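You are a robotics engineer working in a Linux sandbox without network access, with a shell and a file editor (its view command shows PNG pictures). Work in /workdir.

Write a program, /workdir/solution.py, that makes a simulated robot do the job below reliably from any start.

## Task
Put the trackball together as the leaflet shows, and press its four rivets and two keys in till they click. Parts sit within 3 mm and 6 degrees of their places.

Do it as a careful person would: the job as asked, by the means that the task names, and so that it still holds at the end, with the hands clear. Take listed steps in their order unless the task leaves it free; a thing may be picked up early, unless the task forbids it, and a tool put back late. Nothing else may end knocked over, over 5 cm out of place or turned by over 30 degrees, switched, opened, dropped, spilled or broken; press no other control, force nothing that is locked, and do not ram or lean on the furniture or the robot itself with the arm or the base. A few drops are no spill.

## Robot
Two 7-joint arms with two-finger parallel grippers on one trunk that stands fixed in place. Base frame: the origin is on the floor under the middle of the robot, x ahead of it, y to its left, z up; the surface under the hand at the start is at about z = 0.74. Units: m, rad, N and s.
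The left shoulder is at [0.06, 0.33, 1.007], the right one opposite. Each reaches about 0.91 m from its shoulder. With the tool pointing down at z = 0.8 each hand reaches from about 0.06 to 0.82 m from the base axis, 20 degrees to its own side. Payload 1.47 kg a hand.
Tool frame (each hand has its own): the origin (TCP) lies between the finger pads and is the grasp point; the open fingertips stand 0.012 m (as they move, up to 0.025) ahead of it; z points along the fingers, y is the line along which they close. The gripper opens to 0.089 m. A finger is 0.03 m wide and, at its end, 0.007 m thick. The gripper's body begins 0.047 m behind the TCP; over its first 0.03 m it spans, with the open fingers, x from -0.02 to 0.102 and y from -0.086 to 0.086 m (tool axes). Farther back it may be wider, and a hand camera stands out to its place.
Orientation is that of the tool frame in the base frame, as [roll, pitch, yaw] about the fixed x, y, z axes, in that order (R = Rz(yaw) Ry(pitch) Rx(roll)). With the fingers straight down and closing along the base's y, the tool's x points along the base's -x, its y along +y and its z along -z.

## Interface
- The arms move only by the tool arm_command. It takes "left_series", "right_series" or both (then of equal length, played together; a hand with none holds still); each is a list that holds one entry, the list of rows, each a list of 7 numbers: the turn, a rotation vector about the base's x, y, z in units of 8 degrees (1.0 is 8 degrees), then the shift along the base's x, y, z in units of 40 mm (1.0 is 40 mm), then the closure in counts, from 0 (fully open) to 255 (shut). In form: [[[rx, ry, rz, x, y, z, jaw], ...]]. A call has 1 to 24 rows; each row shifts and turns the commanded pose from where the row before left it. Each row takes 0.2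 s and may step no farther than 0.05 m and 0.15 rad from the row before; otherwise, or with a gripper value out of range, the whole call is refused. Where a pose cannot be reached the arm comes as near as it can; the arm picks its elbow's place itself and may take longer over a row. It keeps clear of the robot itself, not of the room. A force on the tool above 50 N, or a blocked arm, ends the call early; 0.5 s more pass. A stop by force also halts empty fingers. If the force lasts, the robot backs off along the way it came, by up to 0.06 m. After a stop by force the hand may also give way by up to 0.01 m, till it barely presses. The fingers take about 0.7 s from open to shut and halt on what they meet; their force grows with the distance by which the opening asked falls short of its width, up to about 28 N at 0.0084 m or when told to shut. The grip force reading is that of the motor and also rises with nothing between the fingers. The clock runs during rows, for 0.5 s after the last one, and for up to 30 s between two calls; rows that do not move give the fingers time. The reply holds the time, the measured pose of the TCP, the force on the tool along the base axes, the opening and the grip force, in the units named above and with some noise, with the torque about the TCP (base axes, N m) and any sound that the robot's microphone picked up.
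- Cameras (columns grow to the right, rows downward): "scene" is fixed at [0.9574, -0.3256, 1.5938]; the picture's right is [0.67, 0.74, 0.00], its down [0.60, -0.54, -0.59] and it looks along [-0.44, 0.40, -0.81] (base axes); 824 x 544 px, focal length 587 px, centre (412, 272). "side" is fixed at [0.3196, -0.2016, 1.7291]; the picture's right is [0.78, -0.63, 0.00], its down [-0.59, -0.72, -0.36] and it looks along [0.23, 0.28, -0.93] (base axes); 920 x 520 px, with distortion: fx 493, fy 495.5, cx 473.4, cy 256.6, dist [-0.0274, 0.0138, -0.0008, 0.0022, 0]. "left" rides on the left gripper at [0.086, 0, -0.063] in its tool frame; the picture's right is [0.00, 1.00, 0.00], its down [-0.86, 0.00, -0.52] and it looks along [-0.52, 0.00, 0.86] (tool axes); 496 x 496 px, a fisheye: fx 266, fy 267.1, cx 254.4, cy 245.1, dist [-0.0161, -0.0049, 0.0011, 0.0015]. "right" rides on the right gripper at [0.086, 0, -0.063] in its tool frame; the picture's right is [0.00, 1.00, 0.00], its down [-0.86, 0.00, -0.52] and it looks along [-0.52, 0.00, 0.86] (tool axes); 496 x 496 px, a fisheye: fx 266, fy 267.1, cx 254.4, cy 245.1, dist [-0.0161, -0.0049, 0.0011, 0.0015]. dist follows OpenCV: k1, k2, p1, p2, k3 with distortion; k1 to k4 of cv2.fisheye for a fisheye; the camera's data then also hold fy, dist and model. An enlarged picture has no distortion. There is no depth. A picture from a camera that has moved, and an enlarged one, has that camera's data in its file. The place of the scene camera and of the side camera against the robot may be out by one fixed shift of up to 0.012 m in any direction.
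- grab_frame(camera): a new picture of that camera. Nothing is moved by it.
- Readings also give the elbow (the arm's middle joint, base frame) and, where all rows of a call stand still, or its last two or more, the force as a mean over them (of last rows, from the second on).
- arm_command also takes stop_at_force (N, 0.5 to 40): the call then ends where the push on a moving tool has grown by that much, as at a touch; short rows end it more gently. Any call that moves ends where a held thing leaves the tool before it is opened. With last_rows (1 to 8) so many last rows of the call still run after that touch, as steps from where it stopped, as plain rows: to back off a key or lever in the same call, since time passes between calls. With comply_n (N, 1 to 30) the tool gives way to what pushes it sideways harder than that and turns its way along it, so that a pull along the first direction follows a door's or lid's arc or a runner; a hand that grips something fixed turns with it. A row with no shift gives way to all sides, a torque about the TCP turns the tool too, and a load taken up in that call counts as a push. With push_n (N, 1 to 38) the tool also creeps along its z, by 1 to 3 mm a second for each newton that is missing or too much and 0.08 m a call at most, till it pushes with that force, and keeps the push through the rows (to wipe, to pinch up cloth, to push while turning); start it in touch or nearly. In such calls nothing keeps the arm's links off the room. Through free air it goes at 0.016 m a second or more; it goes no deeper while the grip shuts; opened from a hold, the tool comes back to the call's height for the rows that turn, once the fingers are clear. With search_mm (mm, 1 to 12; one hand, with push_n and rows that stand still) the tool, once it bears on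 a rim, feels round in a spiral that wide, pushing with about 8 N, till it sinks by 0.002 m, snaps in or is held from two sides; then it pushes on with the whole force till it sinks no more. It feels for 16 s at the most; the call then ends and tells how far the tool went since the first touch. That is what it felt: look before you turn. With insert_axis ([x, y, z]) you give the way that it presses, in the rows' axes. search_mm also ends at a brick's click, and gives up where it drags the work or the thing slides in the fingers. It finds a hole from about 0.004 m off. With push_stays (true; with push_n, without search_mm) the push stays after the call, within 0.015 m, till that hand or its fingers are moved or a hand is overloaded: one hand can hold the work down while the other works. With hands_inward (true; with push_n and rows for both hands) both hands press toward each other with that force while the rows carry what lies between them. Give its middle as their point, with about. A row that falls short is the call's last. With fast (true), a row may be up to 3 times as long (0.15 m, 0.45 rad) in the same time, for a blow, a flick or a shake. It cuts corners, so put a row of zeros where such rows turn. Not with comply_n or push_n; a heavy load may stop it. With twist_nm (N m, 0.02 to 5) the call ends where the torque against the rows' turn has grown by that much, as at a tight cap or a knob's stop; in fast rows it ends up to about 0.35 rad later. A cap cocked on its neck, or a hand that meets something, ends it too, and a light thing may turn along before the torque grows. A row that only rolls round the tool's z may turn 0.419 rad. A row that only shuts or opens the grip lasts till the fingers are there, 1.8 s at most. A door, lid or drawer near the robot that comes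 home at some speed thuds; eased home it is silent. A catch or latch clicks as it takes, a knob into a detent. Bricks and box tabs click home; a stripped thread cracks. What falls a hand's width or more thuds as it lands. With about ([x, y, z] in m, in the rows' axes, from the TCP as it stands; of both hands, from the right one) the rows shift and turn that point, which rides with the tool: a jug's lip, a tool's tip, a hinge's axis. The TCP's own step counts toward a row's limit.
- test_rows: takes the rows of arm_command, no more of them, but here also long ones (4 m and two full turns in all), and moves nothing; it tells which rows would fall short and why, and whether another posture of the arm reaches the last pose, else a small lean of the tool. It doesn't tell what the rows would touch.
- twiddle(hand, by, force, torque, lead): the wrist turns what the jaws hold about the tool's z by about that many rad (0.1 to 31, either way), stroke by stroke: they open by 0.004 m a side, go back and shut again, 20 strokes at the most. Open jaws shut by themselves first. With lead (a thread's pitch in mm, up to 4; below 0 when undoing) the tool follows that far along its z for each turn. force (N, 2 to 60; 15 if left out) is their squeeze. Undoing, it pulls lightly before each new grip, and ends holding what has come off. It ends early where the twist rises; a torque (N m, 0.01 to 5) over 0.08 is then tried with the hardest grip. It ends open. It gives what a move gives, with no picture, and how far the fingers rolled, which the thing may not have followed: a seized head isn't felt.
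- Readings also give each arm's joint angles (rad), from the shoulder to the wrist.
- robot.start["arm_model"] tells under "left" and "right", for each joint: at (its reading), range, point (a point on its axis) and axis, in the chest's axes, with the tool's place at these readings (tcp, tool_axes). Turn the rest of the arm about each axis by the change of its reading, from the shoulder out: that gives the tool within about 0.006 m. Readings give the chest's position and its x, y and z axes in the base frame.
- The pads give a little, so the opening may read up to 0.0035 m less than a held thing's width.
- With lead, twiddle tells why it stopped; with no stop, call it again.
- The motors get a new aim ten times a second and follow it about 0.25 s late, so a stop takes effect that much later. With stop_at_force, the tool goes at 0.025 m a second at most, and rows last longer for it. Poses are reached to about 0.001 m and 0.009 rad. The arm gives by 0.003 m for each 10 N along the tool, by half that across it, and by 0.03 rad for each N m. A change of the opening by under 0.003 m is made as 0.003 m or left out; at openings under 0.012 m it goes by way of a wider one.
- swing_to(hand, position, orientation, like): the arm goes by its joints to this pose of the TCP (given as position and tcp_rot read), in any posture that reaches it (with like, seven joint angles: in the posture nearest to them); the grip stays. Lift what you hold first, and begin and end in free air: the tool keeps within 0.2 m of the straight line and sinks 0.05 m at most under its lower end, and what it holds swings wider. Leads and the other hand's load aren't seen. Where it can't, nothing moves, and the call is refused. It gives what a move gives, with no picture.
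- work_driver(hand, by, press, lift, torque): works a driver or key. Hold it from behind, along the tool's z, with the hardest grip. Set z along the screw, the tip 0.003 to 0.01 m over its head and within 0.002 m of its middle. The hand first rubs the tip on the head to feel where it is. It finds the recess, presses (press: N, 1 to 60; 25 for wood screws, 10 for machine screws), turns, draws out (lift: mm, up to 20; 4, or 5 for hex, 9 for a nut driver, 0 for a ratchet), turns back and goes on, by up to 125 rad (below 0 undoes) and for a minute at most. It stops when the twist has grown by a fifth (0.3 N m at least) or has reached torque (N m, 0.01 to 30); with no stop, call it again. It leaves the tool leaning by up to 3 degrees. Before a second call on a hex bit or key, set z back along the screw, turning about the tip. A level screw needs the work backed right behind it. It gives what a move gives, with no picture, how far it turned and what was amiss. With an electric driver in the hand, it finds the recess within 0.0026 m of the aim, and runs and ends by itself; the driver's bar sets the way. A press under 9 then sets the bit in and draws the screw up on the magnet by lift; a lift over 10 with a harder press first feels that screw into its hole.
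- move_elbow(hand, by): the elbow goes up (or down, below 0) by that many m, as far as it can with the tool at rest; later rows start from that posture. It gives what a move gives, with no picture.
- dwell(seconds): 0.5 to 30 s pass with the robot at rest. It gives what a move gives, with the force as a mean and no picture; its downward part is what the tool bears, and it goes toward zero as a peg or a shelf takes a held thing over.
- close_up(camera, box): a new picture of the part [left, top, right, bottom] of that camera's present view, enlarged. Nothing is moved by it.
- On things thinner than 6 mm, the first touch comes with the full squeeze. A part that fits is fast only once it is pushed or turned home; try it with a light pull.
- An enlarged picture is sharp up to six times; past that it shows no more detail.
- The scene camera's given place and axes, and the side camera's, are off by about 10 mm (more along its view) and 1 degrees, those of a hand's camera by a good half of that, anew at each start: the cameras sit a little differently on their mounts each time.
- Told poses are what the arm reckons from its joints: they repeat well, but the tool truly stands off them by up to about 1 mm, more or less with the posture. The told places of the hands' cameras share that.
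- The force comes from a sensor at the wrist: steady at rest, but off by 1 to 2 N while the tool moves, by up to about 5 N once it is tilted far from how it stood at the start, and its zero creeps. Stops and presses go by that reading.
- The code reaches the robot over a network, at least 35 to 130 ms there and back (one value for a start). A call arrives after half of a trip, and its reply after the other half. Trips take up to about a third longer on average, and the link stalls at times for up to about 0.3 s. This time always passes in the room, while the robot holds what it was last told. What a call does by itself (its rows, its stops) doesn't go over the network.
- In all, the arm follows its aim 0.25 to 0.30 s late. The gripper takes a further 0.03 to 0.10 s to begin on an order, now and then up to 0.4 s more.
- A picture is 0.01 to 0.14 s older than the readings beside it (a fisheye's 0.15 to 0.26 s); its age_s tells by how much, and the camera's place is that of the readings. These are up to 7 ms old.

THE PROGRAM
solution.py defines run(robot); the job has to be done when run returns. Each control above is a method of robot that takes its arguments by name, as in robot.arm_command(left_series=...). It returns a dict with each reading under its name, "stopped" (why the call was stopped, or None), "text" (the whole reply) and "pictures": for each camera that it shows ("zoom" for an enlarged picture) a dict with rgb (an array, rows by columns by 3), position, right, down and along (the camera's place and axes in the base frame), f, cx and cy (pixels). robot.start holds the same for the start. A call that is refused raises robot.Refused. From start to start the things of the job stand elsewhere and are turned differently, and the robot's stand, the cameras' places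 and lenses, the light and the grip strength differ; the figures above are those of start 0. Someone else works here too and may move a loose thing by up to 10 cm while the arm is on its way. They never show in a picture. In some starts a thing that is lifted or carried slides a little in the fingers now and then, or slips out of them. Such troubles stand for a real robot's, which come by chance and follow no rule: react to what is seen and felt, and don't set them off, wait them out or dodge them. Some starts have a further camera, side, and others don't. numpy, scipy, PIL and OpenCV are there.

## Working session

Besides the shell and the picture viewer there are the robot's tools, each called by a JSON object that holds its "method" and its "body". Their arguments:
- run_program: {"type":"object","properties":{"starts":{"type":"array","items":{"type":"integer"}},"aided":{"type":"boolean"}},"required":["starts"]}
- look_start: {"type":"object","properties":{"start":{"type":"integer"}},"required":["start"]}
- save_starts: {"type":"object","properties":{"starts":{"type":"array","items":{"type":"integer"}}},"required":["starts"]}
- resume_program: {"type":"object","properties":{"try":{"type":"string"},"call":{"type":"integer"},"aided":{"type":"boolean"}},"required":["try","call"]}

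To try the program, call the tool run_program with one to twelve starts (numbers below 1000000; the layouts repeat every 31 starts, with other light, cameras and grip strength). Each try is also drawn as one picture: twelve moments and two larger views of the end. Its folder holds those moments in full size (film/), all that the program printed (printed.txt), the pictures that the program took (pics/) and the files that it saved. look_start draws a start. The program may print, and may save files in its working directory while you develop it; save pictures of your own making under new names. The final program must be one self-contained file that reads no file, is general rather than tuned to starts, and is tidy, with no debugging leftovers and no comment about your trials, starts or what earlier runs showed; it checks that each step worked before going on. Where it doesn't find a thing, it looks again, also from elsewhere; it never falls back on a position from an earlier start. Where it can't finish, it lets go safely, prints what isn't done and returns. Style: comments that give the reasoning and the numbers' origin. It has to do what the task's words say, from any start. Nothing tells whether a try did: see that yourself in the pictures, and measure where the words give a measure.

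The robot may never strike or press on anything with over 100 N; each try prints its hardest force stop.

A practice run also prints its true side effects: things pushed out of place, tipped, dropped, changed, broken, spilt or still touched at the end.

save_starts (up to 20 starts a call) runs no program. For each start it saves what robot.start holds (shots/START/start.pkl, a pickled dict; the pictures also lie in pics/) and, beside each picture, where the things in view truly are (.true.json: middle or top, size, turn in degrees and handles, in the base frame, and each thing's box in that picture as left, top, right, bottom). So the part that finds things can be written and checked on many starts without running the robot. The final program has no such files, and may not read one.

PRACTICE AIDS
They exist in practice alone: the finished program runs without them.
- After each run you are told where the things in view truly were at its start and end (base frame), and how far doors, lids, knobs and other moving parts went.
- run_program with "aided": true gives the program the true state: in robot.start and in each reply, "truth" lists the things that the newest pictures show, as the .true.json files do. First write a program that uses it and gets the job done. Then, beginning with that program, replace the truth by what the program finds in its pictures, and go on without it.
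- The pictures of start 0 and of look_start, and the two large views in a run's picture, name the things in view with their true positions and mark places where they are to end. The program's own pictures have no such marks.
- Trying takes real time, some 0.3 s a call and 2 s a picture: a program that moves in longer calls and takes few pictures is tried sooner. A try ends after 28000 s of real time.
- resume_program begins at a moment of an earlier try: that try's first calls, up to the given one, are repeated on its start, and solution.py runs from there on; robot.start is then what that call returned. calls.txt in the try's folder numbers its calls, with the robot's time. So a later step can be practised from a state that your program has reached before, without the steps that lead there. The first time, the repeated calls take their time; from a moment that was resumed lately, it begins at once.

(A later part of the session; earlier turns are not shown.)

```bash
cd /workdir && wc -l src/*.py && ls
```

```text
  114 src/a_geom.py
  143 src/b_solid.py
  120 src/c_kit.py
   65 src/d_arm.py
  198 src/e_sight.py
  151 src/f_hand.py
  194 src/g_find.py
  297 src/h_plan.py
  153 src/k_cell.py
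  150 src/m_work.py
  134 src/n_job.py
 1719 total
__pycache__
boot.pkl
build.py
cal0.py
cal14.npy
data.py
dev.py
dimfit.py
fith.py
fith2.py
fitp.py
hfit.pkl
hfit2.pkl
kin0.py
lib0.py
mk.py
mont.py
pics
r1.py
r2.py
r3.py
r4.py
rec.py
runs
shots
show.sh
solution.py
src
start0
summ.py
summ.txt
t1.py
t10.py
t2.py
t3.py
t4.py
t5.py
t6.py
t7.py
t8.py
t9.py
truth.py
v
```

```bash
cd /workdir && cat src/a_geom.py src/b_solid.py src/c_kit.py
```

```text
import copy
import functools
import itertools

import cv2
import numpy as np
from scipy.ndimage import map_coordinates
from scipy.optimize import least_squares
from scipy.spatial.transform import Rotation

# ----------------------------------------------------------------------------------------------
# Poses and solids. Lengths are millimetres and angles degrees, except at the robot's interface.
# ----------------------------------------------------------------------------------------------

X, Y, Z = np.eye(3)
inv, norm = np.linalg.inv, np.linalg.norm


def pose(p=(0, 0, 0), R=np.eye(3)):
    T = np.eye(4)
    T[:3, :3], T[:3, 3] = R, p
    return T


def shift(x=0.0, y=0.0, z=0.0):
    return pose((x, y, z))


def turn(axis, degrees):
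    return pose(R=cv2.Rodrigues(np.radians(degrees) * np.asarray(axis, float))[0])


def apply(T, points):
    """Points (..., 3) carried by one pose, or by a stack of poses (the stack's axis comes first)."""
    return points @ np.swapaxes(T[..., :3, :3], -1, -2) + (T[:3, 3] if T.ndim == 2 else T[..., None, :3, 3])


def nudge(T, step):
    """T shifted by step[:3] and turned about its own origin by step[3:] (rad), in the outer axes."""
    return pose(T[:3, 3] + step[:3], cv2.Rodrigues(np.array(step[3:], float))[0] @ T[:3, :3])


def gap_between(A, B):
    """The step that nudge() needs to bring A to B."""
    return np.r_[B[:3, 3] - A[:3, 3], Rotation.from_matrix(B[:3, :3] @ A[:3, :3].T).as_rotvec()]


def unit(v):
    return v / np.maximum(norm(v, axis=-1, keepdims=True), 1e-9)


def angle(a, b):
    return np.degrees(np.arccos(np.clip((unit(a) * unit(b)).sum(-1), -1, 1)))


def spread(count):
    """Directions spread evenly over the sphere."""
    z = 1 - (2 * np.arange(count) + 1) / count
    around = np.arange(count) * np.pi * (3 - np.sqrt(5))
    return np.c_[np.sqrt(1 - z * z) * np.cos(around), np.sqrt(1 - z * z) * np.sin(around), z]


class Prism:
    """A box whose upright edges are rounded by r; with r at half its width it is a cylinder.
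    `edges` names the edges worth looking for: t(op), b(ottom), s(ides). A hole is cut out of the
    prism before it, and only its top rim is looked for."""

    def __init__(self, T, half, r, colour, edges, hole=False):
        self.T, self.half, self.r = T, np.array(half, float), r
        self.colour, self.edges, self.hole = colour, edges, hole
        self.round = r >= max(half[:2]) - 1e-6

    def moved(self, T):
        return Prism(T @ self.T, self.half, self.r, self.colour, self.edges, self.hole)

    def rim(self, step):
        """Points round the cross-section, and the outward normals there."""
        points, normals = [], []
        core = self.half[:2] - self.r
        for k in range(4):
            n, t = turn(Z, 90 * k)[:2, :2].T
            length = abs(t @ core)
            count = max(int(round(2 * length / step)), 2) if length > 0.5 else 0
            for s in (np.arange(count) + 0.5) / max(count, 1) * 2 - 1:
                points.append(n * (abs(n @ core) + self.r) + t * length * s)
                normals.append(n)
            count = max(int(round(1.57 * self.r / step)), 3) if self.r > 0 else 0
            for a in (np.arange(count) + 0.5) / max(count, 1) * np.pi / 2:
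                normals.append(n * np.cos(a) + t * np.sin(a))
                points.append((n + t) * core + self.r * normals[-1])
        return np.pad(points, ((0, 0), (0, 1))), np.pad(normals, ((0, 0), (0, 1)))

    def corners(self):
        """Points whose convex hull is the cross-section."""
        around = np.arange(0.5, 4 if self.r == 0 else 24) * np.pi / (2 if self.r == 0 else 12)
        out = np.c_[np.cos(around), np.sin(around), 0 * around]
        return np.sign(out) * (self.half - self.r) + self.r * out

    def distance(self, points):
        q = np.abs((points - self.T[:3, 3]) @ self.T[:3, :3]) - self.half
        a, b = q[..., 0] + self.r, q[..., 1] + self.r
        flat = np.hypot(np.maximum(a, 0), np.maximum(b, 0)) + np.minimum(np.maximum(a, b), 0) - self.r
        up = q[..., 2]
        return np.hypot(np.maximum(flat, 0), np.maximum(up, 0)) + np.minimum(np.maximum(flat, up), 0)


def box(x, y, z, colour=None, edges="tbs", r=0.0, hole=False, at=np.eye(4)):
    """A prism over the ranges x, y, z; a single number stands for the range from minus to plus it."""
    low, high = np.array([(-v, v) if np.isscalar(v) else sorted(v) for v in (x, y, z)], float).T
    return Prism(at @ pose((low + high) / 2), (high - low) / 2, r, colour, "t" if hole and edges else edges, hole)


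def rod(r, z, colour=None, edges="tbs", hole=False, at=np.eye(4)):
    return box(r, r, z, colour, edges, r, hole, at)


class Solid:
    """Prisms that make up one thing, with sample points on its edges (every `step` mm) and faces."""

    def __init__(self, prisms, step=2.0):
        self.prisms, self.step = prisms, step
        self.bodies = []
        for prism in prisms:
            if prism.hole:
                self.bodies[-1][1].append(prism)
            else:
                self.bodies.append((prism, []))
        self.frames = np.array([b.T for b, _ in self.bodies])
        self.halves = np.array([b.half for b, _ in self.bodies])
        self.rounds = np.array([b.round for b, _ in self.bodies])
        self.colours = np.array([COLOURS.index(b.colour) for b, _ in self.bodies])
        self.hulls = [apply(b.T, np.vstack([b.corners() + up * b.half[2] for up in (Z, -Z)])) for b, _ in self.bodies]
        self.hull = np.vstack(self.hulls)
        self.radius = norm(self.hull, axis=1).max()
        self.sample_edges()
        self.sample_faces()

    def distance(self, points):
        result = np.full(points.shape[:-1], np.inf)
        for body, holes in self.bodies:
            d = body.distance(points)
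            for hole in holes:
                d = np.maximum(d, -hole.distance(points))
            result = np.minimum(result, d)
        return result

    def sample_edges(self):
        """Each edge point has the normals of the two faces that meet there, and its body's number."""
        rows, self.barrels = [np.zeros((0, 10))], []
        for k, (body, holes) in enumerate(self.bodies):
            for prism in [body] + holes:
                rim, out = prism.rim(self.step)
                count = max(int(round(2 * prism.half[2] / self.step)), 1)
                heights = ((np.arange(count) + 0.5) / count * 2 - 1)[:, None] * prism.half[2] * Z
                found = [(rim + up * prism.half[2], -out if prism.hole else out, up)
                         for name, up in (("t", Z), ("b", -Z)) if name in prism.edges]
                if "s" in prism.edges and prism.r == 0:
                    found += [(heights + prism.half * (a, b, 0), a * X, b * Y) for a in (-1, 1) for b in (-1, 1)]
                elif "s" in prism.edges:
                    self.barrels.append((k, heights))
                for p, n1, n2 in found:
                    R, zero = prism.T[:3, :3].T, np.zeros_like(p)
                    rows.append(np.c_[apply(prism.T, p), (zero + n1) @ R, (zero + n2) @ R, zero[:, 0] + k])
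        self.edge = np.vstack(rows)

    def sample_faces(self):
        rows = []
        for k, (body, _) in enumerate(self.bodies):
            cells = [((np.arange(n) + 0.5) / n * 2 - 1) * h
                     for h, n in zip(body.half, np.maximum(np.round(1.4 * body.half / self.step), 1))]
            rim, out = body.rim(1.4 * self.step)
            flat = np.array([(a, b, 0) for a in cells[0] for b in cells[1]])
            found = [(rim + h * Z, out) for h in cells[2]]
            found += [(flat + up * body.half[2], 0 * flat + up) for up in (Z, -Z)]
            for p, n in found:
                rows.append(np.c_[apply(body.T, p), n @ body.T[:3, :3].T, np.full(len(p), k)])
        rows = np.vstack(rows)
        keep = (self.distance(rows[:, :3] + 0.3 * rows[:, 3:6]) > 0.1) & (self.distance(rows[:, :3]) < 0.05)
        self.face = rows[keep]

    def blocks(self, eye, points, own=None, grow=0.0):
        """Whether the lines of sight from the eye to the points pass through a body other than their own."""
        R = self.frames[:, :3, :3]
        start = np.einsum("ki,kij->kj", eye - self.frames[:, :3, 3], R)[:, None]
        ray = (points - eye) @ R + 1e-9
        half = self.halves[:, None] + grow
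        a, b = (-half - start) / ray, (half - start) / ray
        enter, leave = np.minimum(a, b).max(2), np.maximum(a, b).min(2)
        if self.rounds.any():
            s, d, r = start[self.rounds, :, :2], ray[self.rounds, :, :2], half[self.rounds, :, 0]
            dd, sd = (d * d).sum(2), (s * d).sum(2)
            root = np.sqrt(np.maximum(sd * sd - dd * ((s * s).sum(2) - r * r), 0))
            enter[self.rounds] = np.maximum(enter[self.rounds], (-sd - root) / dd)
            leave[self.rounds] = np.minimum(leave[self.rounds], (-sd + root) / dd)
        hit = (enter < leave) & (leave > 0) & (enter < 1 - 0.05 / norm(points - eye, axis=1))
        if own is not None:
            hit[own, np.arange(len(points))] = False
        return hit.any(0)

    def outline(self, eye):
        """The edge points seen from the eye, and the directions across the edges there."""
        p, n1, n2, own = self.edge[:, :3], self.edge[:, 3:6], self.edge[:, 6:9], self.edge[:, 9]
        sight = unit(eye - p)
        c1, c2 = (n1 * sight).sum(1), (n2 * sight).sum(1)
        across = unit(np.cross(np.cross(n1, n2), sight))
        across *= np.sign((across * (n1 + n2)).sum(1) + 1e-9)[:, None]
        # A face seen edge-on would give two edges in one place; its far edge is left out.
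        rows = [np.c_[p, across, own][np.maximum(c1, c2) > 0.06]]
        for k, heights in self.barrels:
            body = self.bodies[k][0]
            local = (eye - body.T[:3, 3]) @ body.T[:3, :3]
            far = np.hypot(local[0], local[1])
            if far > 1.5 * body.r:
                for a in np.arctan2(local[1], local[0]) + np.array([-1, 1]) * np.arccos(body.r / far):
                    n = np.array([np.cos(a), np.sin(a), 0])
                    p = heights + np.sign(n) * (body.half - body.r) + n * body.r
                    rows.append(np.c_[apply(body.T, p), np.tile(np.r_[body.T[:3, :3] @ n, k], (len(p), 1))])
        rows = np.vstack(rows)
        seen = ~self.blocks(eye, rows[:, :3], rows[:, 6].astype(int), -0.02)
        return rows[seen, :3], rows[seen, 3:6]

    def surface(self, eye):
        """The face points seen from the eye, with their colours and the share of the view that each takes."""
        p, n, own = self.face[:, :3], self.face[:, 3:6], self.face[:, 6].astype(int)
        facing = (n * unit(eye - p)).sum(1)
        p, own, facing = p[facing > 0.15], own[facing > 0.15], facing[facing > 0.15]
        seen = ~self.blocks(eye, p, own, -0.02)
        return p[seen], self.colours[own[seen]], facing[seen]


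class Sphere:
    """A ball, with the same means as a Solid."""

    def __init__(self, radius, colour):
        self.radius, self.colours = radius, np.array([COLOURS.index(colour)])
        self.T, self.half, self.bodies = np.eye(4), np.full(3, radius), [(self, [])]
        self.face = np.c_[radius * spread(400), spread(400)]
        self.hull = self.face[:, :3]
        self.hulls = [self.hull]

    def distance(self, points):
        return norm(points, axis=-1) - self.radius

    def blocks(self, eye, points):
        ray = points - eye
        nearest = eye + ray * np.clip(-(ray @ eye) / (ray * ray).sum(1), 0, 1)[:, None]
        return norm(nearest, axis=1) < self.radius

    def outline(self, eye):
        first = unit(np.cross(eye, [0.36, 0.48, 0.8]))
        around, rise = np.linspace(0, 2 * np.pi, 90, endpoint=False)[:, None], self.radius / norm(eye)
        out = (first * np.cos(around) + np.cross(unit(eye), first) * np.sin(around)) * np.sqrt(1 - rise ** 2) + rise * unit(eye)
        return self.radius * out, out

    def surface(self, eye):
        facing = self.face[:, 3:] @ unit(eye)
        return self.face[facing > 0.3, :3], np.repeat(self.colours, (facing > 0.3).sum()), facing[facing > 0.3]


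# ----------------------------------------------------------------------------------------------
# The kit and the gripper. All sizes come from fitting these shapes to enlarged pictures from several
# sides. The kit's frame has its origin on the board under the middle of the housing, z up, with
# the switch sockets toward -x.
# ----------------------------------------------------------------------------------------------

COLOURS = [None, "black", "white", "steel", "orange", "green", "yellow", "blue", "grey", "red"]
BOARD_RGB = np.array([181.0, 160.0, 128.0])       # the board's colour when white is white
TABLE_Z = -10.0                                   # the board is 10 mm thick
ALONG_X = turn(Y, 90)                             # lays a rod along x
POSTS = [shift(61 * a, 63 * b) for a in (-1, 1) for b in (-1, 1)]
SWITCH_SOCKETS = [shift(-51, 30 * b) for b in (-1, 1)]
SENSOR_SOCKETS = [shift(55, -27) @ turn(Z, 90), shift(-15, 43) @ turn(Z, 180)]     # +y faces the wheel
ENCODER_CRADLES = [shift(37, -4) @ turn(Z, -90), shift(8, 25) @ turn(Z, 180)]      # +x faces the sensor
IDLER_CRADLE = shift(-12.5, -24.5) @ turn(Z, -45)
BALL_XY, BALL_R = shift(8, -4), 28.5
FLOOR_Z, WALL_Z, COVER_HEIGHT = 7.6, 24.0, 33.0
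COVER_Z = WALL_Z + COVER_HEIGHT


def cradle(at, base, colour):
    """Two seats for a roller's bearings, each a pedestal between two cheeks and an end wall."""
    prisms = []
    for a in (-1, 1):
        prisms += [box((17.5 * a, 20 * a), 10.7, (base, base + 12.5), colour, at=at),
                   box((11 * a, 17.5 * a), 8.5, (base, base + 8.4), colour, "t", at=at)]
        prisms += [box((11 * a, 17.5 * a), (8.5 * b, 10.7 * b), (base, base + 15.3), colour, at=at) for b in (-1, 1)]
    return prisms


def housing_shell():
    prisms = []
    for a in (-1, 1):
        prisms += [box((70 * a, 73 * a), 63, (0, WALL_Z), "white", "t"),
                   box(61, (72 * a, 75 * a), (0, WALL_Z), "white", "t")]
    for at in POSTS:
        prisms += [rod(7.5, (FLOOR_Z, 54.25), "white", "ts", at=at), rod(3.3, (40, 54.25), hole=True, at=at)]
    return prisms


def housing_inside():
    prisms = [box(70, 72, (0, FLOOR_Z), "grey", "")]
    for at in SWITCH_SOCKETS:
        prisms += [box(8.5, 12.5, (FLOOR_Z, 26), "white", at=at), box(6.5, 10.5, (19, 26), hole=True, at=at)]
    for at in SENSOR_SOCKETS:
        prisms += [box(13.5, 7.5, (FLOOR_Z, 13), "white", at=at), box(11.5, 5.5, (FLOOR_Z, 13), hole=True, at=at)]
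    for at in ENCODER_CRADLES + [IDLER_CRADLE]:
        prisms += cradle(at, FLOOR_Z, "white")
    return prisms


def roller():
    """A steel barrel with a bearing at each end; the bearings have red seals."""
    prisms = [rod(6, 12, "steel", "s", at=ALONG_X)]
    for a in (-1, 1):
        prisms += [rod(8, (12 * a, 17 * a), "steel", at=ALONG_X),
                   rod(6.4, (16.8 * a, 17.1 * a), "red", "t" if a > 0 else "b", at=ALONG_X)]
    return prisms


HOUSING = Solid(housing_shell() + housing_inside(), 2.5)
IDLER = Solid(roller(), 1.5)
ENCODER = Solid(roller() + [rod(1.5, (17, 22), "steel", "s", at=ALONG_X), rod(13, (22, 24), "black", at=ALONG_X)], 1.5)
SENSOR = Solid([box(11, 5, (-16, -9), "black"), box(11, 0.8, (-9, 16), "green"),
                box(7.2, (-4.8, -0.8), (4.5, 14.5), "white")]
               + [box((2.4 * a, 4.9 * a), (0.8, 9), (-2, 6), "black") for a in (-1, 1)], 1.5)
SWITCH = Solid([box(10, 6, (-10, 6), "orange"), rod(2.6, (6, 10), "white")], 1.5)
KEY = Solid([box(14.5, 10.5, (-10, 3), "white"), box(18, 14, (3, 5), "white"),
             box(14, 10, (6.8, 10), "white", r=1.5)], 2.0)
RIVET = Solid([rod(7, (3.5, 11), "black"), rod(2.95, (-8.5, 3.5), "black", "s"),
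               rod(1.5, (-11.5, -8.5), "black", "b")], 1.0)
COVER = Solid([box(73, 75, (0, COVER_HEIGHT), "blue", r=12), rod(27.5, (0, COVER_HEIGHT), hole=True, at=BALL_XY)]
              + [box(11.1, 15.1, (0, COVER_HEIGHT), hole=True, at=at) for at in SWITCH_SOCKETS]
              + [rod(3.2, (0, COVER_HEIGHT), hole=True, at=at) for at in POSTS], 3.0)

BALL = Sphere(BALL_R, "yellow")

# The leaflet's steps, in its order: each part's pose when it is in its place. A sensor's foot all but
# touches the wheel, so it goes a quarter of a millimetre toward the far side of its socket.
STEPS = ([("encoder", at @ shift(z=24)) for at in ENCODER_CRADLES] + [("idler", IDLER_CRADLE @ shift(z=24))]
         + [("sensor", at @ shift(0, -0.25, FLOOR_Z + 16)) for at in SENSOR_SOCKETS]
         + [("switch", at @ turn(Z, 90) @ shift(z=28.5)) for at in SWITCH_SOCKETS]
         + [("ball", BALL_XY @ shift(z=42.7)), ("cover", shift(z=WALL_Z))]
         + [("rivet", at @ shift(z=COVER_Z - 3.5)) for at in POSTS]
         + [("key", at @ turn(Z, 90) @ shift(z=COVER_Z - 3)) for at in SWITCH_SOCKETS])

# The housing is fixed on a board, which also bears spare cradles, a ring and a rack for rivets.
BOARD = Solid([box((-175, 125), 320, (TABLE_Z, 0), edges="")], 40)
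FIXTURES = Solid([prism for y in (126, 198, 270) for prism in cradle(shift(65, y) @ turn(Z, 90), 0, "grey")]
                 + [rod(18, (0, 5), "grey", at=shift(-55, 135)), rod(14, (0, 5), hole=True, at=shift(-55, 135)),
                    box((-91, -69), (-287, -123), (0, 9.3), "grey")]
                 + [rod(3.3, (0, 9.3), hole=True, at=shift(-80, -139 - 44 * k)) for k in range(4)], 2.0)
# Beside the board stand a tray and the leaflet, an A3 sheet that leans back by 30 degrees.
TRAY = Solid([box(90, 70, (0, 44), "grey", "ts", r=13)], 5)
LEAFLET = Solid([box((0, 3), 210, (0, 297), "white", "bs", at=turn(Y, 30))], 8)

PAD_HALF, PAD_LENGTH, PAD_CORNER = 15.5, 38.0, 4.0


def tip_of(gap):
    """How far the fingertips stand ahead of the TCP: they swing on 55 mm links, from 12 mm when
    open to 25 mm at an opening of 17.9 mm."""
    return np.sqrt(55.0 ** 2 - (gap / 2 - 8.93) ** 2) - 30.04


def fingers(gap):
    """The last 9 mm of a finger are the pad alone, 7 mm thick; behind that it is 13 mm."""
    tip, prisms = tip_of(gap), []
    for b in (-1, 1):
        upright = shift(0, b * (gap / 2 + 3.5), tip - PAD_LENGTH / 2) @ turn(X, -90)
        prisms += [box(PAD_HALF, PAD_LENGTH / 2, 3.5, "black", r=PAD_CORNER, at=upright),
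                   box(10, (b * (gap / 2 + 7), b * (gap / 2 + 13)), (tip - PAD_LENGTH, tip - 9), "black", "")]
    return prisms


@functools.cache
def finger_solid(gap):
    return Solid(fingers(gap), 3.0)
```

```bash
cd /workdir && cat src/d_arm.py src/e_sight.py src/f_hand.py
```

```text
# ----------------------------------------------------------------------------------------------
# An arm's kinematics, from the model that the robot tells.
# ----------------------------------------------------------------------------------------------

class Arm:
    MIDDLE = np.array([0, 0.3, 0, 1.6, 0, 1.2, 0])        # elbow up, tool down in front of the shoulder

    def __init__(self, start, side):
        model = start["arm_model"][side]
        chest = pose(1000 * np.array(start["chest position"]), np.array(start["chest axes"]).T)
        self.at, self.limits = np.array(model["at"]), np.array(model["range"])
        self.points = apply(chest, 1000 * np.array(model["point"]))
        self.axes = unit(np.array(model["axis"]) @ chest[:3, :3].T)
        self.tool = chest @ pose(1000 * np.array(model["tcp"]), np.array(model["tool_axes"]).T)
        self.crosses = [np.cross(np.eye(3), a) for a in self.axes]
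        self.shoulder = self.points[1]
        self.span = norm(self.points[3] - self.shoulder) + norm(self.points[4] - self.points[3])
        wrist = apply(inv(self.tool), self.points[4])
        self.wrist_back, self.wrist_aside = -wrist[2], norm(wrist[:2])

    def forward(self, q):
        """For rows of joint angles: the tool's poses, and the joints' places and axes."""
        R, t, points, axes = np.tile(np.eye(3), (len(q), 1, 1)), np.zeros((len(q), 3)), [], []
        for j, K in enumerate(self.crosses):
            points.append(R @ self.points[j] + t)
            axes.append(R @ self.axes[j])
            a = (q[:, j] - self.at[j])[:, None, None]
            R = R @ (np.eye(3) + np.sin(a) * K + (1 - np.cos(a)) * (K @ K))
            t = points[-1] - R @ self.points[j]
        T = np.tile(np.eye(4), (len(q), 1, 1))
        T[:, :3, :3], T[:, :3, 3] = R, t
        return T @ self.tool, np.stack(points, 1), np.stack(axes, 1)

    def solve(self, T, q, rounds=50):
        """Damped least squares from each row of q. The spare freedom keeps the arm's two roll joints
        small, so the elbow stays up. Returns the angles and whether they reach T."""
        for k in range(rounds):
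            now, points, axes = self.forward(q)
            error = np.c_[(T[..., :3, 3] - now[:, :3, 3]) / 300,
                          Rotation.from_matrix(T[..., :3, :3] @ now[:, :3, :3].transpose(0, 2, 1)).as_rotvec()]
            J = np.concatenate([np.cross(axes, now[:, None, :3, 3] - points) / 300, axes], 2)
            pull = -q * [0, 0, 0.2, 0, 0.1, 0, 0] * (k < rounds - 20)
            wish = error - np.einsum("nji,nj->ni", J, pull)
            step = pull + (J @ np.linalg.solve(J.transpose(0, 2, 1) @ J + 1e-3 * np.eye(6), wish[..., None]))[..., 0]
            q = q + step * np.minimum(1, 0.3 / np.maximum(np.abs(step).max(1, keepdims=True), 1e-9))
            q = np.clip(q, self.limits[:, 0] + 0.06, self.limits[:, 1] - 0.06)
        return q, norm(error, axis=1) < 2e-3

    def postures(self, T, now):
        """The sound postures that reach T, the nearest to the present one first."""
        seeds = np.tile(self.MIDDLE, (6, 1))
        seeds[:, 6] = np.linspace(-2.6, 2.6, 6)
        q, reached = self.solve(T, np.vstack([now, seeds]))
        q = q[reached & (np.abs(q[:, 2]) < 1.6) & (np.abs(q[:, 4]) < 2.2)]
        return q[np.argsort(np.abs(q - now).max(1) + 3 * np.abs(q[:, 2]) + np.abs(q[:, 4]))]

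    def spare_reach(self, T):
        """How much farther (mm) the arm could stretch at these tool poses. The wrist's middle lies
        beside the tool's axis, and the last joint can turn it toward the shoulder."""
        back = T[..., :3, 3] - self.wrist_back * T[..., :3, 2] - self.shoulder
        along = (back * T[..., :3, 2]).sum(-1)
        aside = np.sqrt(np.maximum((back * back).sum(-1) - along ** 2, 0))
        return self.span - np.hypot(along, aside - self.wrist_aside)


# ----------------------------------------------------------------------------------------------
# Seeing: a known shape is first searched for over many poses, then fitted to the pictures' edges.
# ----------------------------------------------------------------------------------------------

class View:
    """An enlarged picture, the pose T of its camera, and the solids that stand in the way."""

    def __init__(self, picture, T, gain, screens=()):
        self.rgb, self.T, self.gain, self.screens = picture["rgb"], T, gain, list(screens)
        self.f, self.middle = picture["f"], np.array([picture["cx"], picture["cy"]]) - 0.5

    @property
    def eye(self):
        return self.T[:3, 3]

    def project(self, points):
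        local = (points - self.eye) @ self.T[:3, :3]
        return local[..., :2] / np.maximum(local[..., 2:], 1.0) * self.f + self.middle

    def shows(self, points, screens=()):
        u = self.project(points)
        seen = (u > 2).all(1) & (u < np.array(self.rgb.shape[1::-1]) - 3).all(1)
        for solid, T in self.screens + list(screens):
            if seen.any():
                seen[seen] = ~solid.blocks(apply(inv(T), self.eye), apply(inv(T), points[seen]))
        return seen

    def sample(self, u, blur):
        """Balanced colours at the pixels u (rows, columns, 2), smoothed over `blur` pixels."""
        image = cv2.GaussianBlur(self.rgb, (0, 0), max(blur, 0.6)).astype(np.float32)
        return cv2.remap(image, u.astype(np.float32), None, cv2.INTER_LINEAR, None, cv2.BORDER_REPLICATE) * self.gain

    def edges_near(self, points, across, reach):
        """The colour steps on a line through each point: their offsets (mm) and strengths (0 to 1)."""
        u = self.project(points)
        sideways = self.project(points + across) - u
        along = self.project(points + 0.4 * unit(np.cross(across, points - self.eye))) - u
        scale = np.median(norm(sideways, axis=1))
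        step = max(0.7 / scale, reach / 14)
        offsets = np.arange(-16, 17) * step
        lines = u[:, None] + offsets[:, None] * sideways[:, None]
        colours = self.sample(np.vstack([lines + k * along[:, None] for k in (-1, 0, 1)]), 0.7 * step * scale)
        colours = colours.reshape(3, len(u), -1, 3).mean(0)
        slope = norm(colours[:, 2:] - colours[:, :-2], axis=2)
        before, here, after = slope[:, :-2], slope[:, 1:-1], slope[:, 2:]
        between = np.clip(0.5 * (after - before) / np.maximum(2 * here - after - before, 1e-6), -0.5, 0.5)
        contrast = here / (colours[:, 2:-2].mean(2) + 15)
        # A step of an eighth of the brightness counts half; grain and the board's texture stay well below it.
        return offsets[2:-2] + between * step, ((here > before) & (here >= after)) / (1 + (0.12 / (contrast + 1e-6)) ** 2)

    def visible_outline(self, solid, T, screens):
        points, across = solid.outline(apply(inv(T), self.eye))
        points, across = apply(T, points), across @ T[:3, :3].T
        seen = self.shows(points, screens)
        return points[seen], across[seen]

    def plan_view(self, centre, half, step, hidden=()):
        """The picture laid onto the level plane through `centre` (rows along x, columns along y, 2 x half
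        of each), and where it counts: inside the picture, clear of the fingers and the `hidden` solids."""
        plane = centre + step * np.stack(np.meshgrid(*(np.arange(-n, n) for n in half), [0], indexing="ij"), -1)[:, :, 0]
        u = self.project(plane).astype(np.float32)
        clear = np.ones(self.rgb.shape[:2], np.uint8)
        for solid, T in self.screens + list(hidden):
            for hull in solid.hulls:
                corners = np.clip(self.project(apply(T, hull)), -3e4, 3e4).astype(np.int32)
                cv2.fillConvexPoly(clear, cv2.convexHull(corners), 0)
        clear = cv2.erode(cv2.remap(clear, u, None, cv2.INTER_NEAREST), np.ones((3, 3)))
        return self.sample(u, 0.5 * step * self.f / norm(centre - self.eye)), clear > 0


def fit(solid, T, views, reaches, screens=(), prior=None):
    """The pose near T at which the solid's edges lie on the pictures' edges, looked for within each
    of the `reaches` (mm) in turn. Every nearby colour step pulls, and the pull narrows, so that a
    shadow beside the true edge loses out. A prior is a pose and a 6 x 6 weight for gap_between()."""
    hold = 0.05 * np.diag([1, 1, 1] + [solid.radius ** 2] * 3)
    for reach in reaches:
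        found = []
        for view in views:
            points, across = view.visible_outline(solid, T, screens)
            if len(points):
                found.append((np.c_[across, np.cross(points - T[:3, 3], across)], *view.edges_near(points, across, reach)))
        if not found:
            break
        J, offsets, strengths = (np.vstack(column) for column in zip(*found))
        wish, weight = (gap_between(T, prior[0]), prior[1]) if prior else (np.zeros(6), 0 * hold)
        step = np.zeros(6)
        for width in reach * np.array([0.5, 0.5, 0.4, 0.4, 0.3, 0.3, 0.25, 0.25]):
            pull = strengths * np.exp(-0.5 * ((offsets - (J @ step)[:, None]) / width) ** 2)
            total = pull.sum(1) + 1e-9
            trust = total / (total + 0.3)
            step = np.linalg.solve(J.T @ (J * trust[:, None]) + hold + weight,
                                   J.T @ (trust * (pull * offsets).sum(1) / total) + weight @ wish)
        T = nudge(T, step)
    return T


def support(solid, T, view, tolerance, screens=()):
    """The share of the solid's visible edge points that have a colour step within the tolerance (mm),
    and the number of these points."""
    points, across = view.visible_outline(solid, T, screens)
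    if not len(points):
        return 0.0, 0
    offsets, strengths = view.edges_near(points, across, 3 * tolerance)
    return (strengths * np.exp(-0.5 * (offsets / tolerance) ** 2)).max(1).mean(), len(points)


SIGHTS, BINS = spread(160), 8


@functools.cache
def template(solid, sight):
    """A fixed number of edge points and of face points, as seen from one of the SIGHTS."""
    eye, count = 400 * SIGHTS[sight], int(40 + 1.5 * solid.radius)
    points, across = solid.outline(eye)
    faces, colours, facing = solid.surface(eye)
    some = np.linspace(0, len(points) - 1, count).astype(int)
    others = np.searchsorted(np.cumsum(facing) / facing.sum(), (np.arange(count) + 0.5) / count)
    return points[some], across[some], faces[others], colours[others]


def gradients(plan):
    """How clear an edge there is at each pixel (0 to 1), and twice the direction across it."""
    gx, gy = cv2.Sobel(plan, -1, 0, 1) / 4, cv2.Sobel(plan, -1, 1, 0) / 4
    xx, yy, xy = (gx * gx).sum(2), (gy * gy).sum(2), (gx * gy).sum(2)
    contrast = np.hypot(xx - yy, 2 * xy) / (plan.mean(2) + 15) ** 2
    return contrast / (contrast + 0.15 ** 2), np.arctan2(2 * xy, xx - yy)


def edge_maps(plan):
    """For each of BINS directions, how clear an edge runs across that direction at or beside a pixel."""
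    strength, heading = gradients(plan)
    return [cv2.dilate(strength * np.maximum(np.cos(heading - 2 * np.pi * k / BINS), 0), np.ones((3, 3)))
            for k in range(BINS)]


def colour_maps(rgb):
    """How well balanced pixels go with each of the COLOURS (0 to 1). The bounds lie between the values
    measured on the parts and those on the board (0, 0.12, 0.22), the mat and the table."""
    def ramp(value, low, high):
        return np.clip((value - low) / (high - low), 0, 1)

    r, g, b = np.moveaxis(np.log(rgb + 8), -1, 0)
    light, red, yellow = np.log((rgb.mean(-1) + 8) / (BOARD_RGB.mean() + 8)), r - g, g - b
    plain = ramp(np.abs(red), 0.2, 0.07) * ramp(np.abs(yellow), 0.24, 0.1)
    maps = {None: 0.5 + 0 * light,
            "black": ramp(light, -0.45, -1.0) * ramp(np.abs(red), 0.45, 0.25) * ramp(np.abs(yellow), 0.6, 0.35),
            "white": plain * ramp(light, -0.8, -0.2), "steel": plain, "grey": plain * ramp(light, 0.1, -0.2),
            "orange": ramp(red, 0.18, 0.35) * ramp(yellow, 0.2, 0.4), "red": ramp(red, 0.15, 0.35),
            "green": ramp(red, -0.05, -0.25) * ramp(yellow, 0.0, 0.2), "blue": ramp(yellow, -0.1, -0.3),
            "yellow": ramp(yellow, 0.5, 1.0) * ramp(red, 0.4, 0.25)}
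    return [maps[colour] for colour in COLOURS]


def tint(solid, T, view, screens=()):
    """The share of the solid's visible surface that has its colours. A small patch of another colour,
    such as a switch's button, counts more than its size: it tells which way round the part lies."""
    points, colours, facing = solid.surface(apply(inv(T), view.eye))
    seen = view.shows(apply(T, points), screens)
    if not seen.any():
        return 0.0
    maps = np.array(colour_maps(view.sample(view.project(apply(T, points[seen]))[None], 1.0)[0]))
    colours, facing = colours[seen], facing[seen]
    return np.average(maps[colours, np.arange(len(colours))], weights=facing / np.bincount(colours, facing)[colours] ** 0.7)


def search(solid, poses, views, centre, reach, step, tinted=True):
    """Tries each of the poses (given about x = y = 0) at every second pixel within `reach` mm of the
    centre. Returns the poses at their best places and their scores, the best first. On a level
    plane a sideways shift of the solid is the same shift of its picture, which makes this quick."""
    count = int(reach / (2 * step))
    border, side = int(2.2 * solid.radius / step), 2 * count + 1
    poses = shift(centre[0], centre[1]) @ poses
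    turned, total = poses[:, :3, :3].transpose(0, 2, 1), 0
    for view in views:
        plan, clear = view.plan_view(centre + step * (X + Y), [2 * count + border + 1] * 2, step)
        maps = (255 * np.where(clear, edge_maps(plan) + (colour_maps(plan) if tinted else []), 0.2)).astype(np.uint8)
        phases = np.array([[maps[:, a::2, b::2] for b in (0, 1)] for a in (0, 1)])
        windows = np.lib.stride_tricks.sliding_window_view(phases, (side, side), axis=(3, 4))
        sights = (np.einsum("nij,nj->ni", turned, view.eye - poses[:, :3, 3]) @ SIGHTS.T).argmax(1)
        used, which = np.unique(sights, return_inverse=True)
        points, across, faces, colours = (np.array(a)[which] for a in zip(*(template(solid, k) for k in used)))
        across = across @ turned
        bins = np.round(np.arctan2(across[..., 1], across[..., 0]) / np.pi * BINS).astype(int) % BINS
        score = np.float32(1 / len(views))
        for local, layers in [(points, bins), (faces, BINS + colours)][:1 + tinted]:
            ray = apply(poses, local) - view.eye
            on_plane = view.eye[:2] + ray[..., :2] * (centre[2] - view.eye[2]) / ray[..., 2:]
            cells = np.clip(np.round((on_plane - centre[:2]) / step).astype(int) + border, 0, 2 * border)
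            summed = np.zeros((len(poses), side, side), np.uint16)
            for layer, i, j in zip(layers.T, *cells.T):
                summed += windows[i % 2, j % 2, layer, i // 2, j // 2]
            score = score * summed / np.float32(255 * layers.shape[1])
        total = total + score.reshape(len(poses), -1)
    poses[:, :2, 3] += 2 * step * (np.c_[np.divmod(total.argmax(1), side)] - count)
    order = np.argsort(-total.max(1))
    return poses[order], total.max(1)[order]


# ----------------------------------------------------------------------------------------------
# A hand: its readings, moves and camera, all in the kit's frame.
# ----------------------------------------------------------------------------------------------

class Trouble(Exception):
    """A step that did not work."""


# The opening (mm) that the fingers take at a closure, as measured with nothing between them.
CLOSURES = [255, 245, 235, 225, 215, 200, 175, 150, 100, 50, 0]
OPENINGS = [0.0, 3.9, 7.6, 10.9, 14.0, 19.0, 28.0, 36.7, 54.0, 72.0, 88.8]
CAMERA = np.array([86.0, 0.0, -63.0])


def camera_pose(picture):
    axes = np.c_[picture["right"], picture["down"], picture["along"]]
    return pose(1000 * np.array(picture["position"]), Rotation.from_matrix(axes).as_matrix())


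def viewpoint(eye, aim, heading, off=15):
    """The tool's pose that puts its camera at `eye`, on the side `heading` (degrees about z), and
    sees `aim` at `off` degrees from the tool's z. The fingers begin to hide things at about 43."""
    sight = unit(np.array(aim, float) - eye)
    y = unit(np.cross(sight, turn(Z, heading)[:3, 0]))
    R = np.c_[np.cross(y, sight), y, sight] @ turn(Y, off)[:3, :3]
    return pose(eye - R @ CAMERA, R)


class Hand:
    def __init__(self, robot, side, readings):
        self.robot, self.side, self.readings = robot, side, readings
        self.sign = 1 if side == "left" else -1
        self.arm = Arm(robot.start, side)
        self.base = np.eye(4)                     # the robot's base in the kit's frame, as this arm reckons it
        self.mount = np.eye(4)                    # the true camera in the frame of the told one
        self.gain = np.ones(3, np.float32)
        self.closure = 0
        self.load, self.grip, self.width = None, None, 0    # the part held, the tool in its frame, its width
        self.lens = robot.start["pictures"][side]
        self.told_camera = inv(self.tool) @ camera_pose(self.lens)

    @property
    def tool(self):
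        R = Rotation.from_euler("xyz", self.readings[self.side + "_tcp_rot"]).as_matrix()
        return self.base @ pose(1000 * np.array(self.readings[self.side + "_position"]), R)

    @property
    def joints(self):
        return np.array(self.readings[self.side + "_joint angles"])

    @property
    def gap(self):
        return 1000 * self.readings[self.side + "_finger_gap"]

    def call(self, control, **arguments):
        reply = getattr(self.robot, control)(**arguments)
        self.readings.update({name: value for name, value in reply.items() if name != "pictures"})
        return reply

    def postures(self, T):
        return self.arm.postures(inv(self.base) @ T, self.joints)

    def spare_reach(self, T):
        return self.arm.spare_reach(inv(self.base) @ T)

    def swing(self, posture, T=None):
        """By the joints to the posture, and there to the pose T. A joint's turn of much over half a
        round is refused, so a long way is gone in legs."""
        for legs in range(int(np.abs(posture - self.joints).max() / 2.6) + 1, 0, -1):
            stop = self.joints + (posture - self.joints) / legs
            goal = self.arm.forward(stop[None])[0][0] if legs > 1 or T is None else inv(self.base) @ T
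            try:
                reply = self.call("swing_to", hand=self.side, position=(goal[:3, 3] / 1000).tolist(), like=stop.tolist(),
                                  orientation=Rotation.from_matrix(goal[:3, :3]).as_euler("xyz").tolist())
            except self.robot.Refused as refusal:
                raise Trouble(f"the {self.side} arm would not swing: {refusal}")
            if reply["stopped"]:
                raise Trouble(f"the {self.side} arm was stopped: {reply['stopped']}")

    def rows(self, path, speed):
        """Rows that lead from where the tool is through the poses of the path at `speed` mm/s."""
        rows, R = [], self.base[:3, :3].T
        for A, B in zip([self.tool] + path, path):
            step = gap_between(A, B)
            count = int(max(norm(step[:3]) / (0.2 * speed), norm(step[3:]) / 0.12)) + 1
            rows += [(np.r_[np.degrees(R @ step[3:]) / 8, R @ step[:3] / 40] / count).tolist() + [self.closure]] * count
        return rows

    def play(self, rows, **options):
        for k in range(0, len(rows), 24):
            reply = self.call("arm_command", **{self.side + "_series": [rows[k:k + 24]]}, **options)
            if reply["stopped"]:
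                break
        return reply

    def move(self, *path, speed=120, **options):
        return self.play(self.rows(list(path), speed), **options)

    def set_opening(self, opening):
        self.closure = int(round(np.interp(opening, OPENINGS, CLOSURES)))
        return self.play([[0] * 6 + [self.closure]])

    def settle(self, seconds=0.5):
        """A picture is up to 0.26 s older than the pose told with it, so the arm must have come to rest."""
        self.call("dwell", seconds=seconds)

    def enlarge(self, low, high):
        """A close-up of the part low..high of the image plane at distance 1. It spans its box's
        corners with the fisheye's bend taken out, so the box is inscribed in these corners."""
        corners = np.array([low, (low[0], high[1]), (high[0], low[1]), high])
        aside = norm(corners, axis=1, keepdims=True) + 1e-9
        bearing = np.arctan(aside)
        bent = bearing * (1 + np.polyval(np.r_[self.lens["dist"][::-1], 0], bearing ** 2))
        u = corners / aside * bent * self.lens["f"] + [self.lens["cx"], self.lens["cy"]]
        frame = np.r_[np.floor([u[:2, 0].max(), u[::2, 1].max()]), np.ceil([u[2:, 0].min(), u[1::2, 1].min()])]
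        frame = np.clip(frame, 0, len(self.lens["rgb"])).astype(int).tolist()
        return self.call("close_up", camera=self.side, box=frame)["pictures"]["zoom"]

    def look(self, points, tile=2.0):
        """A view that takes in the points, pieced together from close-ups `tile` wide at most. One
        0.3 wide is enlarged six times, the most that is sharp."""
        local = apply(inv(self.tool @ self.told_camera @ self.mount), points)
        flat = np.clip(local[:, :2] / np.maximum(local[:, 2:], 1), -0.95, 0.95)
        counts = np.ceil(np.ptp(flat, axis=0) / tile + 1e-6).astype(int)
        width = max((np.ptp(flat, axis=0) / counts).max(), 0.3)
        low = np.clip((flat.min(0) + flat.max(0) - counts * width) / 2, -1, 1 - counts * width)
        size = len(self.lens["rgb"])
        f, rgb = size / width, np.zeros((*(counts[::-1] * size), 3), np.float32)
        for cell in np.ndindex(*counts):
            piece = self.enlarge(low + width * (np.array(cell) - 0.02), low + width * (np.array(cell) + 1.02))
            scale = piece["f"] / f
            origin = np.array([piece["cx"], piece["cy"]]) - 0.5 + piece["f"] * low + scale / 2
            layer = cv2.warpAffine(np.dstack([piece["rgb"], np.ones((size, size))]).astype(np.float32),
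                                   np.c_[scale * np.eye(2), origin], rgb.shape[1::-1], None,
                                   cv2.INTER_CUBIC | cv2.WARP_INVERSE_MAP)
            # Each close-up is exposed anew; where it overlaps the ones before, it is matched to them.
            inside = np.abs(layer[..., 3] - 1) < 0.01
            shared = inside & rgb.any(2)
            exposure = rgb[shared].mean() / layer[shared, :3].mean() if shared.any() else 1.0
            own = np.zeros_like(inside)
            own[cell[1] * size:, cell[0] * size:][:size, :size] = True
            fill = inside & (own | ~shared)
            rgb[fill] = exposure * layer[fill, :3]
        rgb = np.clip(rgb + 0.5, 0, 255).astype(np.uint8)
        told = camera_pose(piece)
        view = View({"rgb": rgb, "f": f, "cx": -f * low[0], "cy": -f * low[1]}, self.base @ told @ self.mount,
                    self.gain, [(finger_solid(round(self.gap * 2) / 2), self.tool)])
        view.told = told
        return view
```

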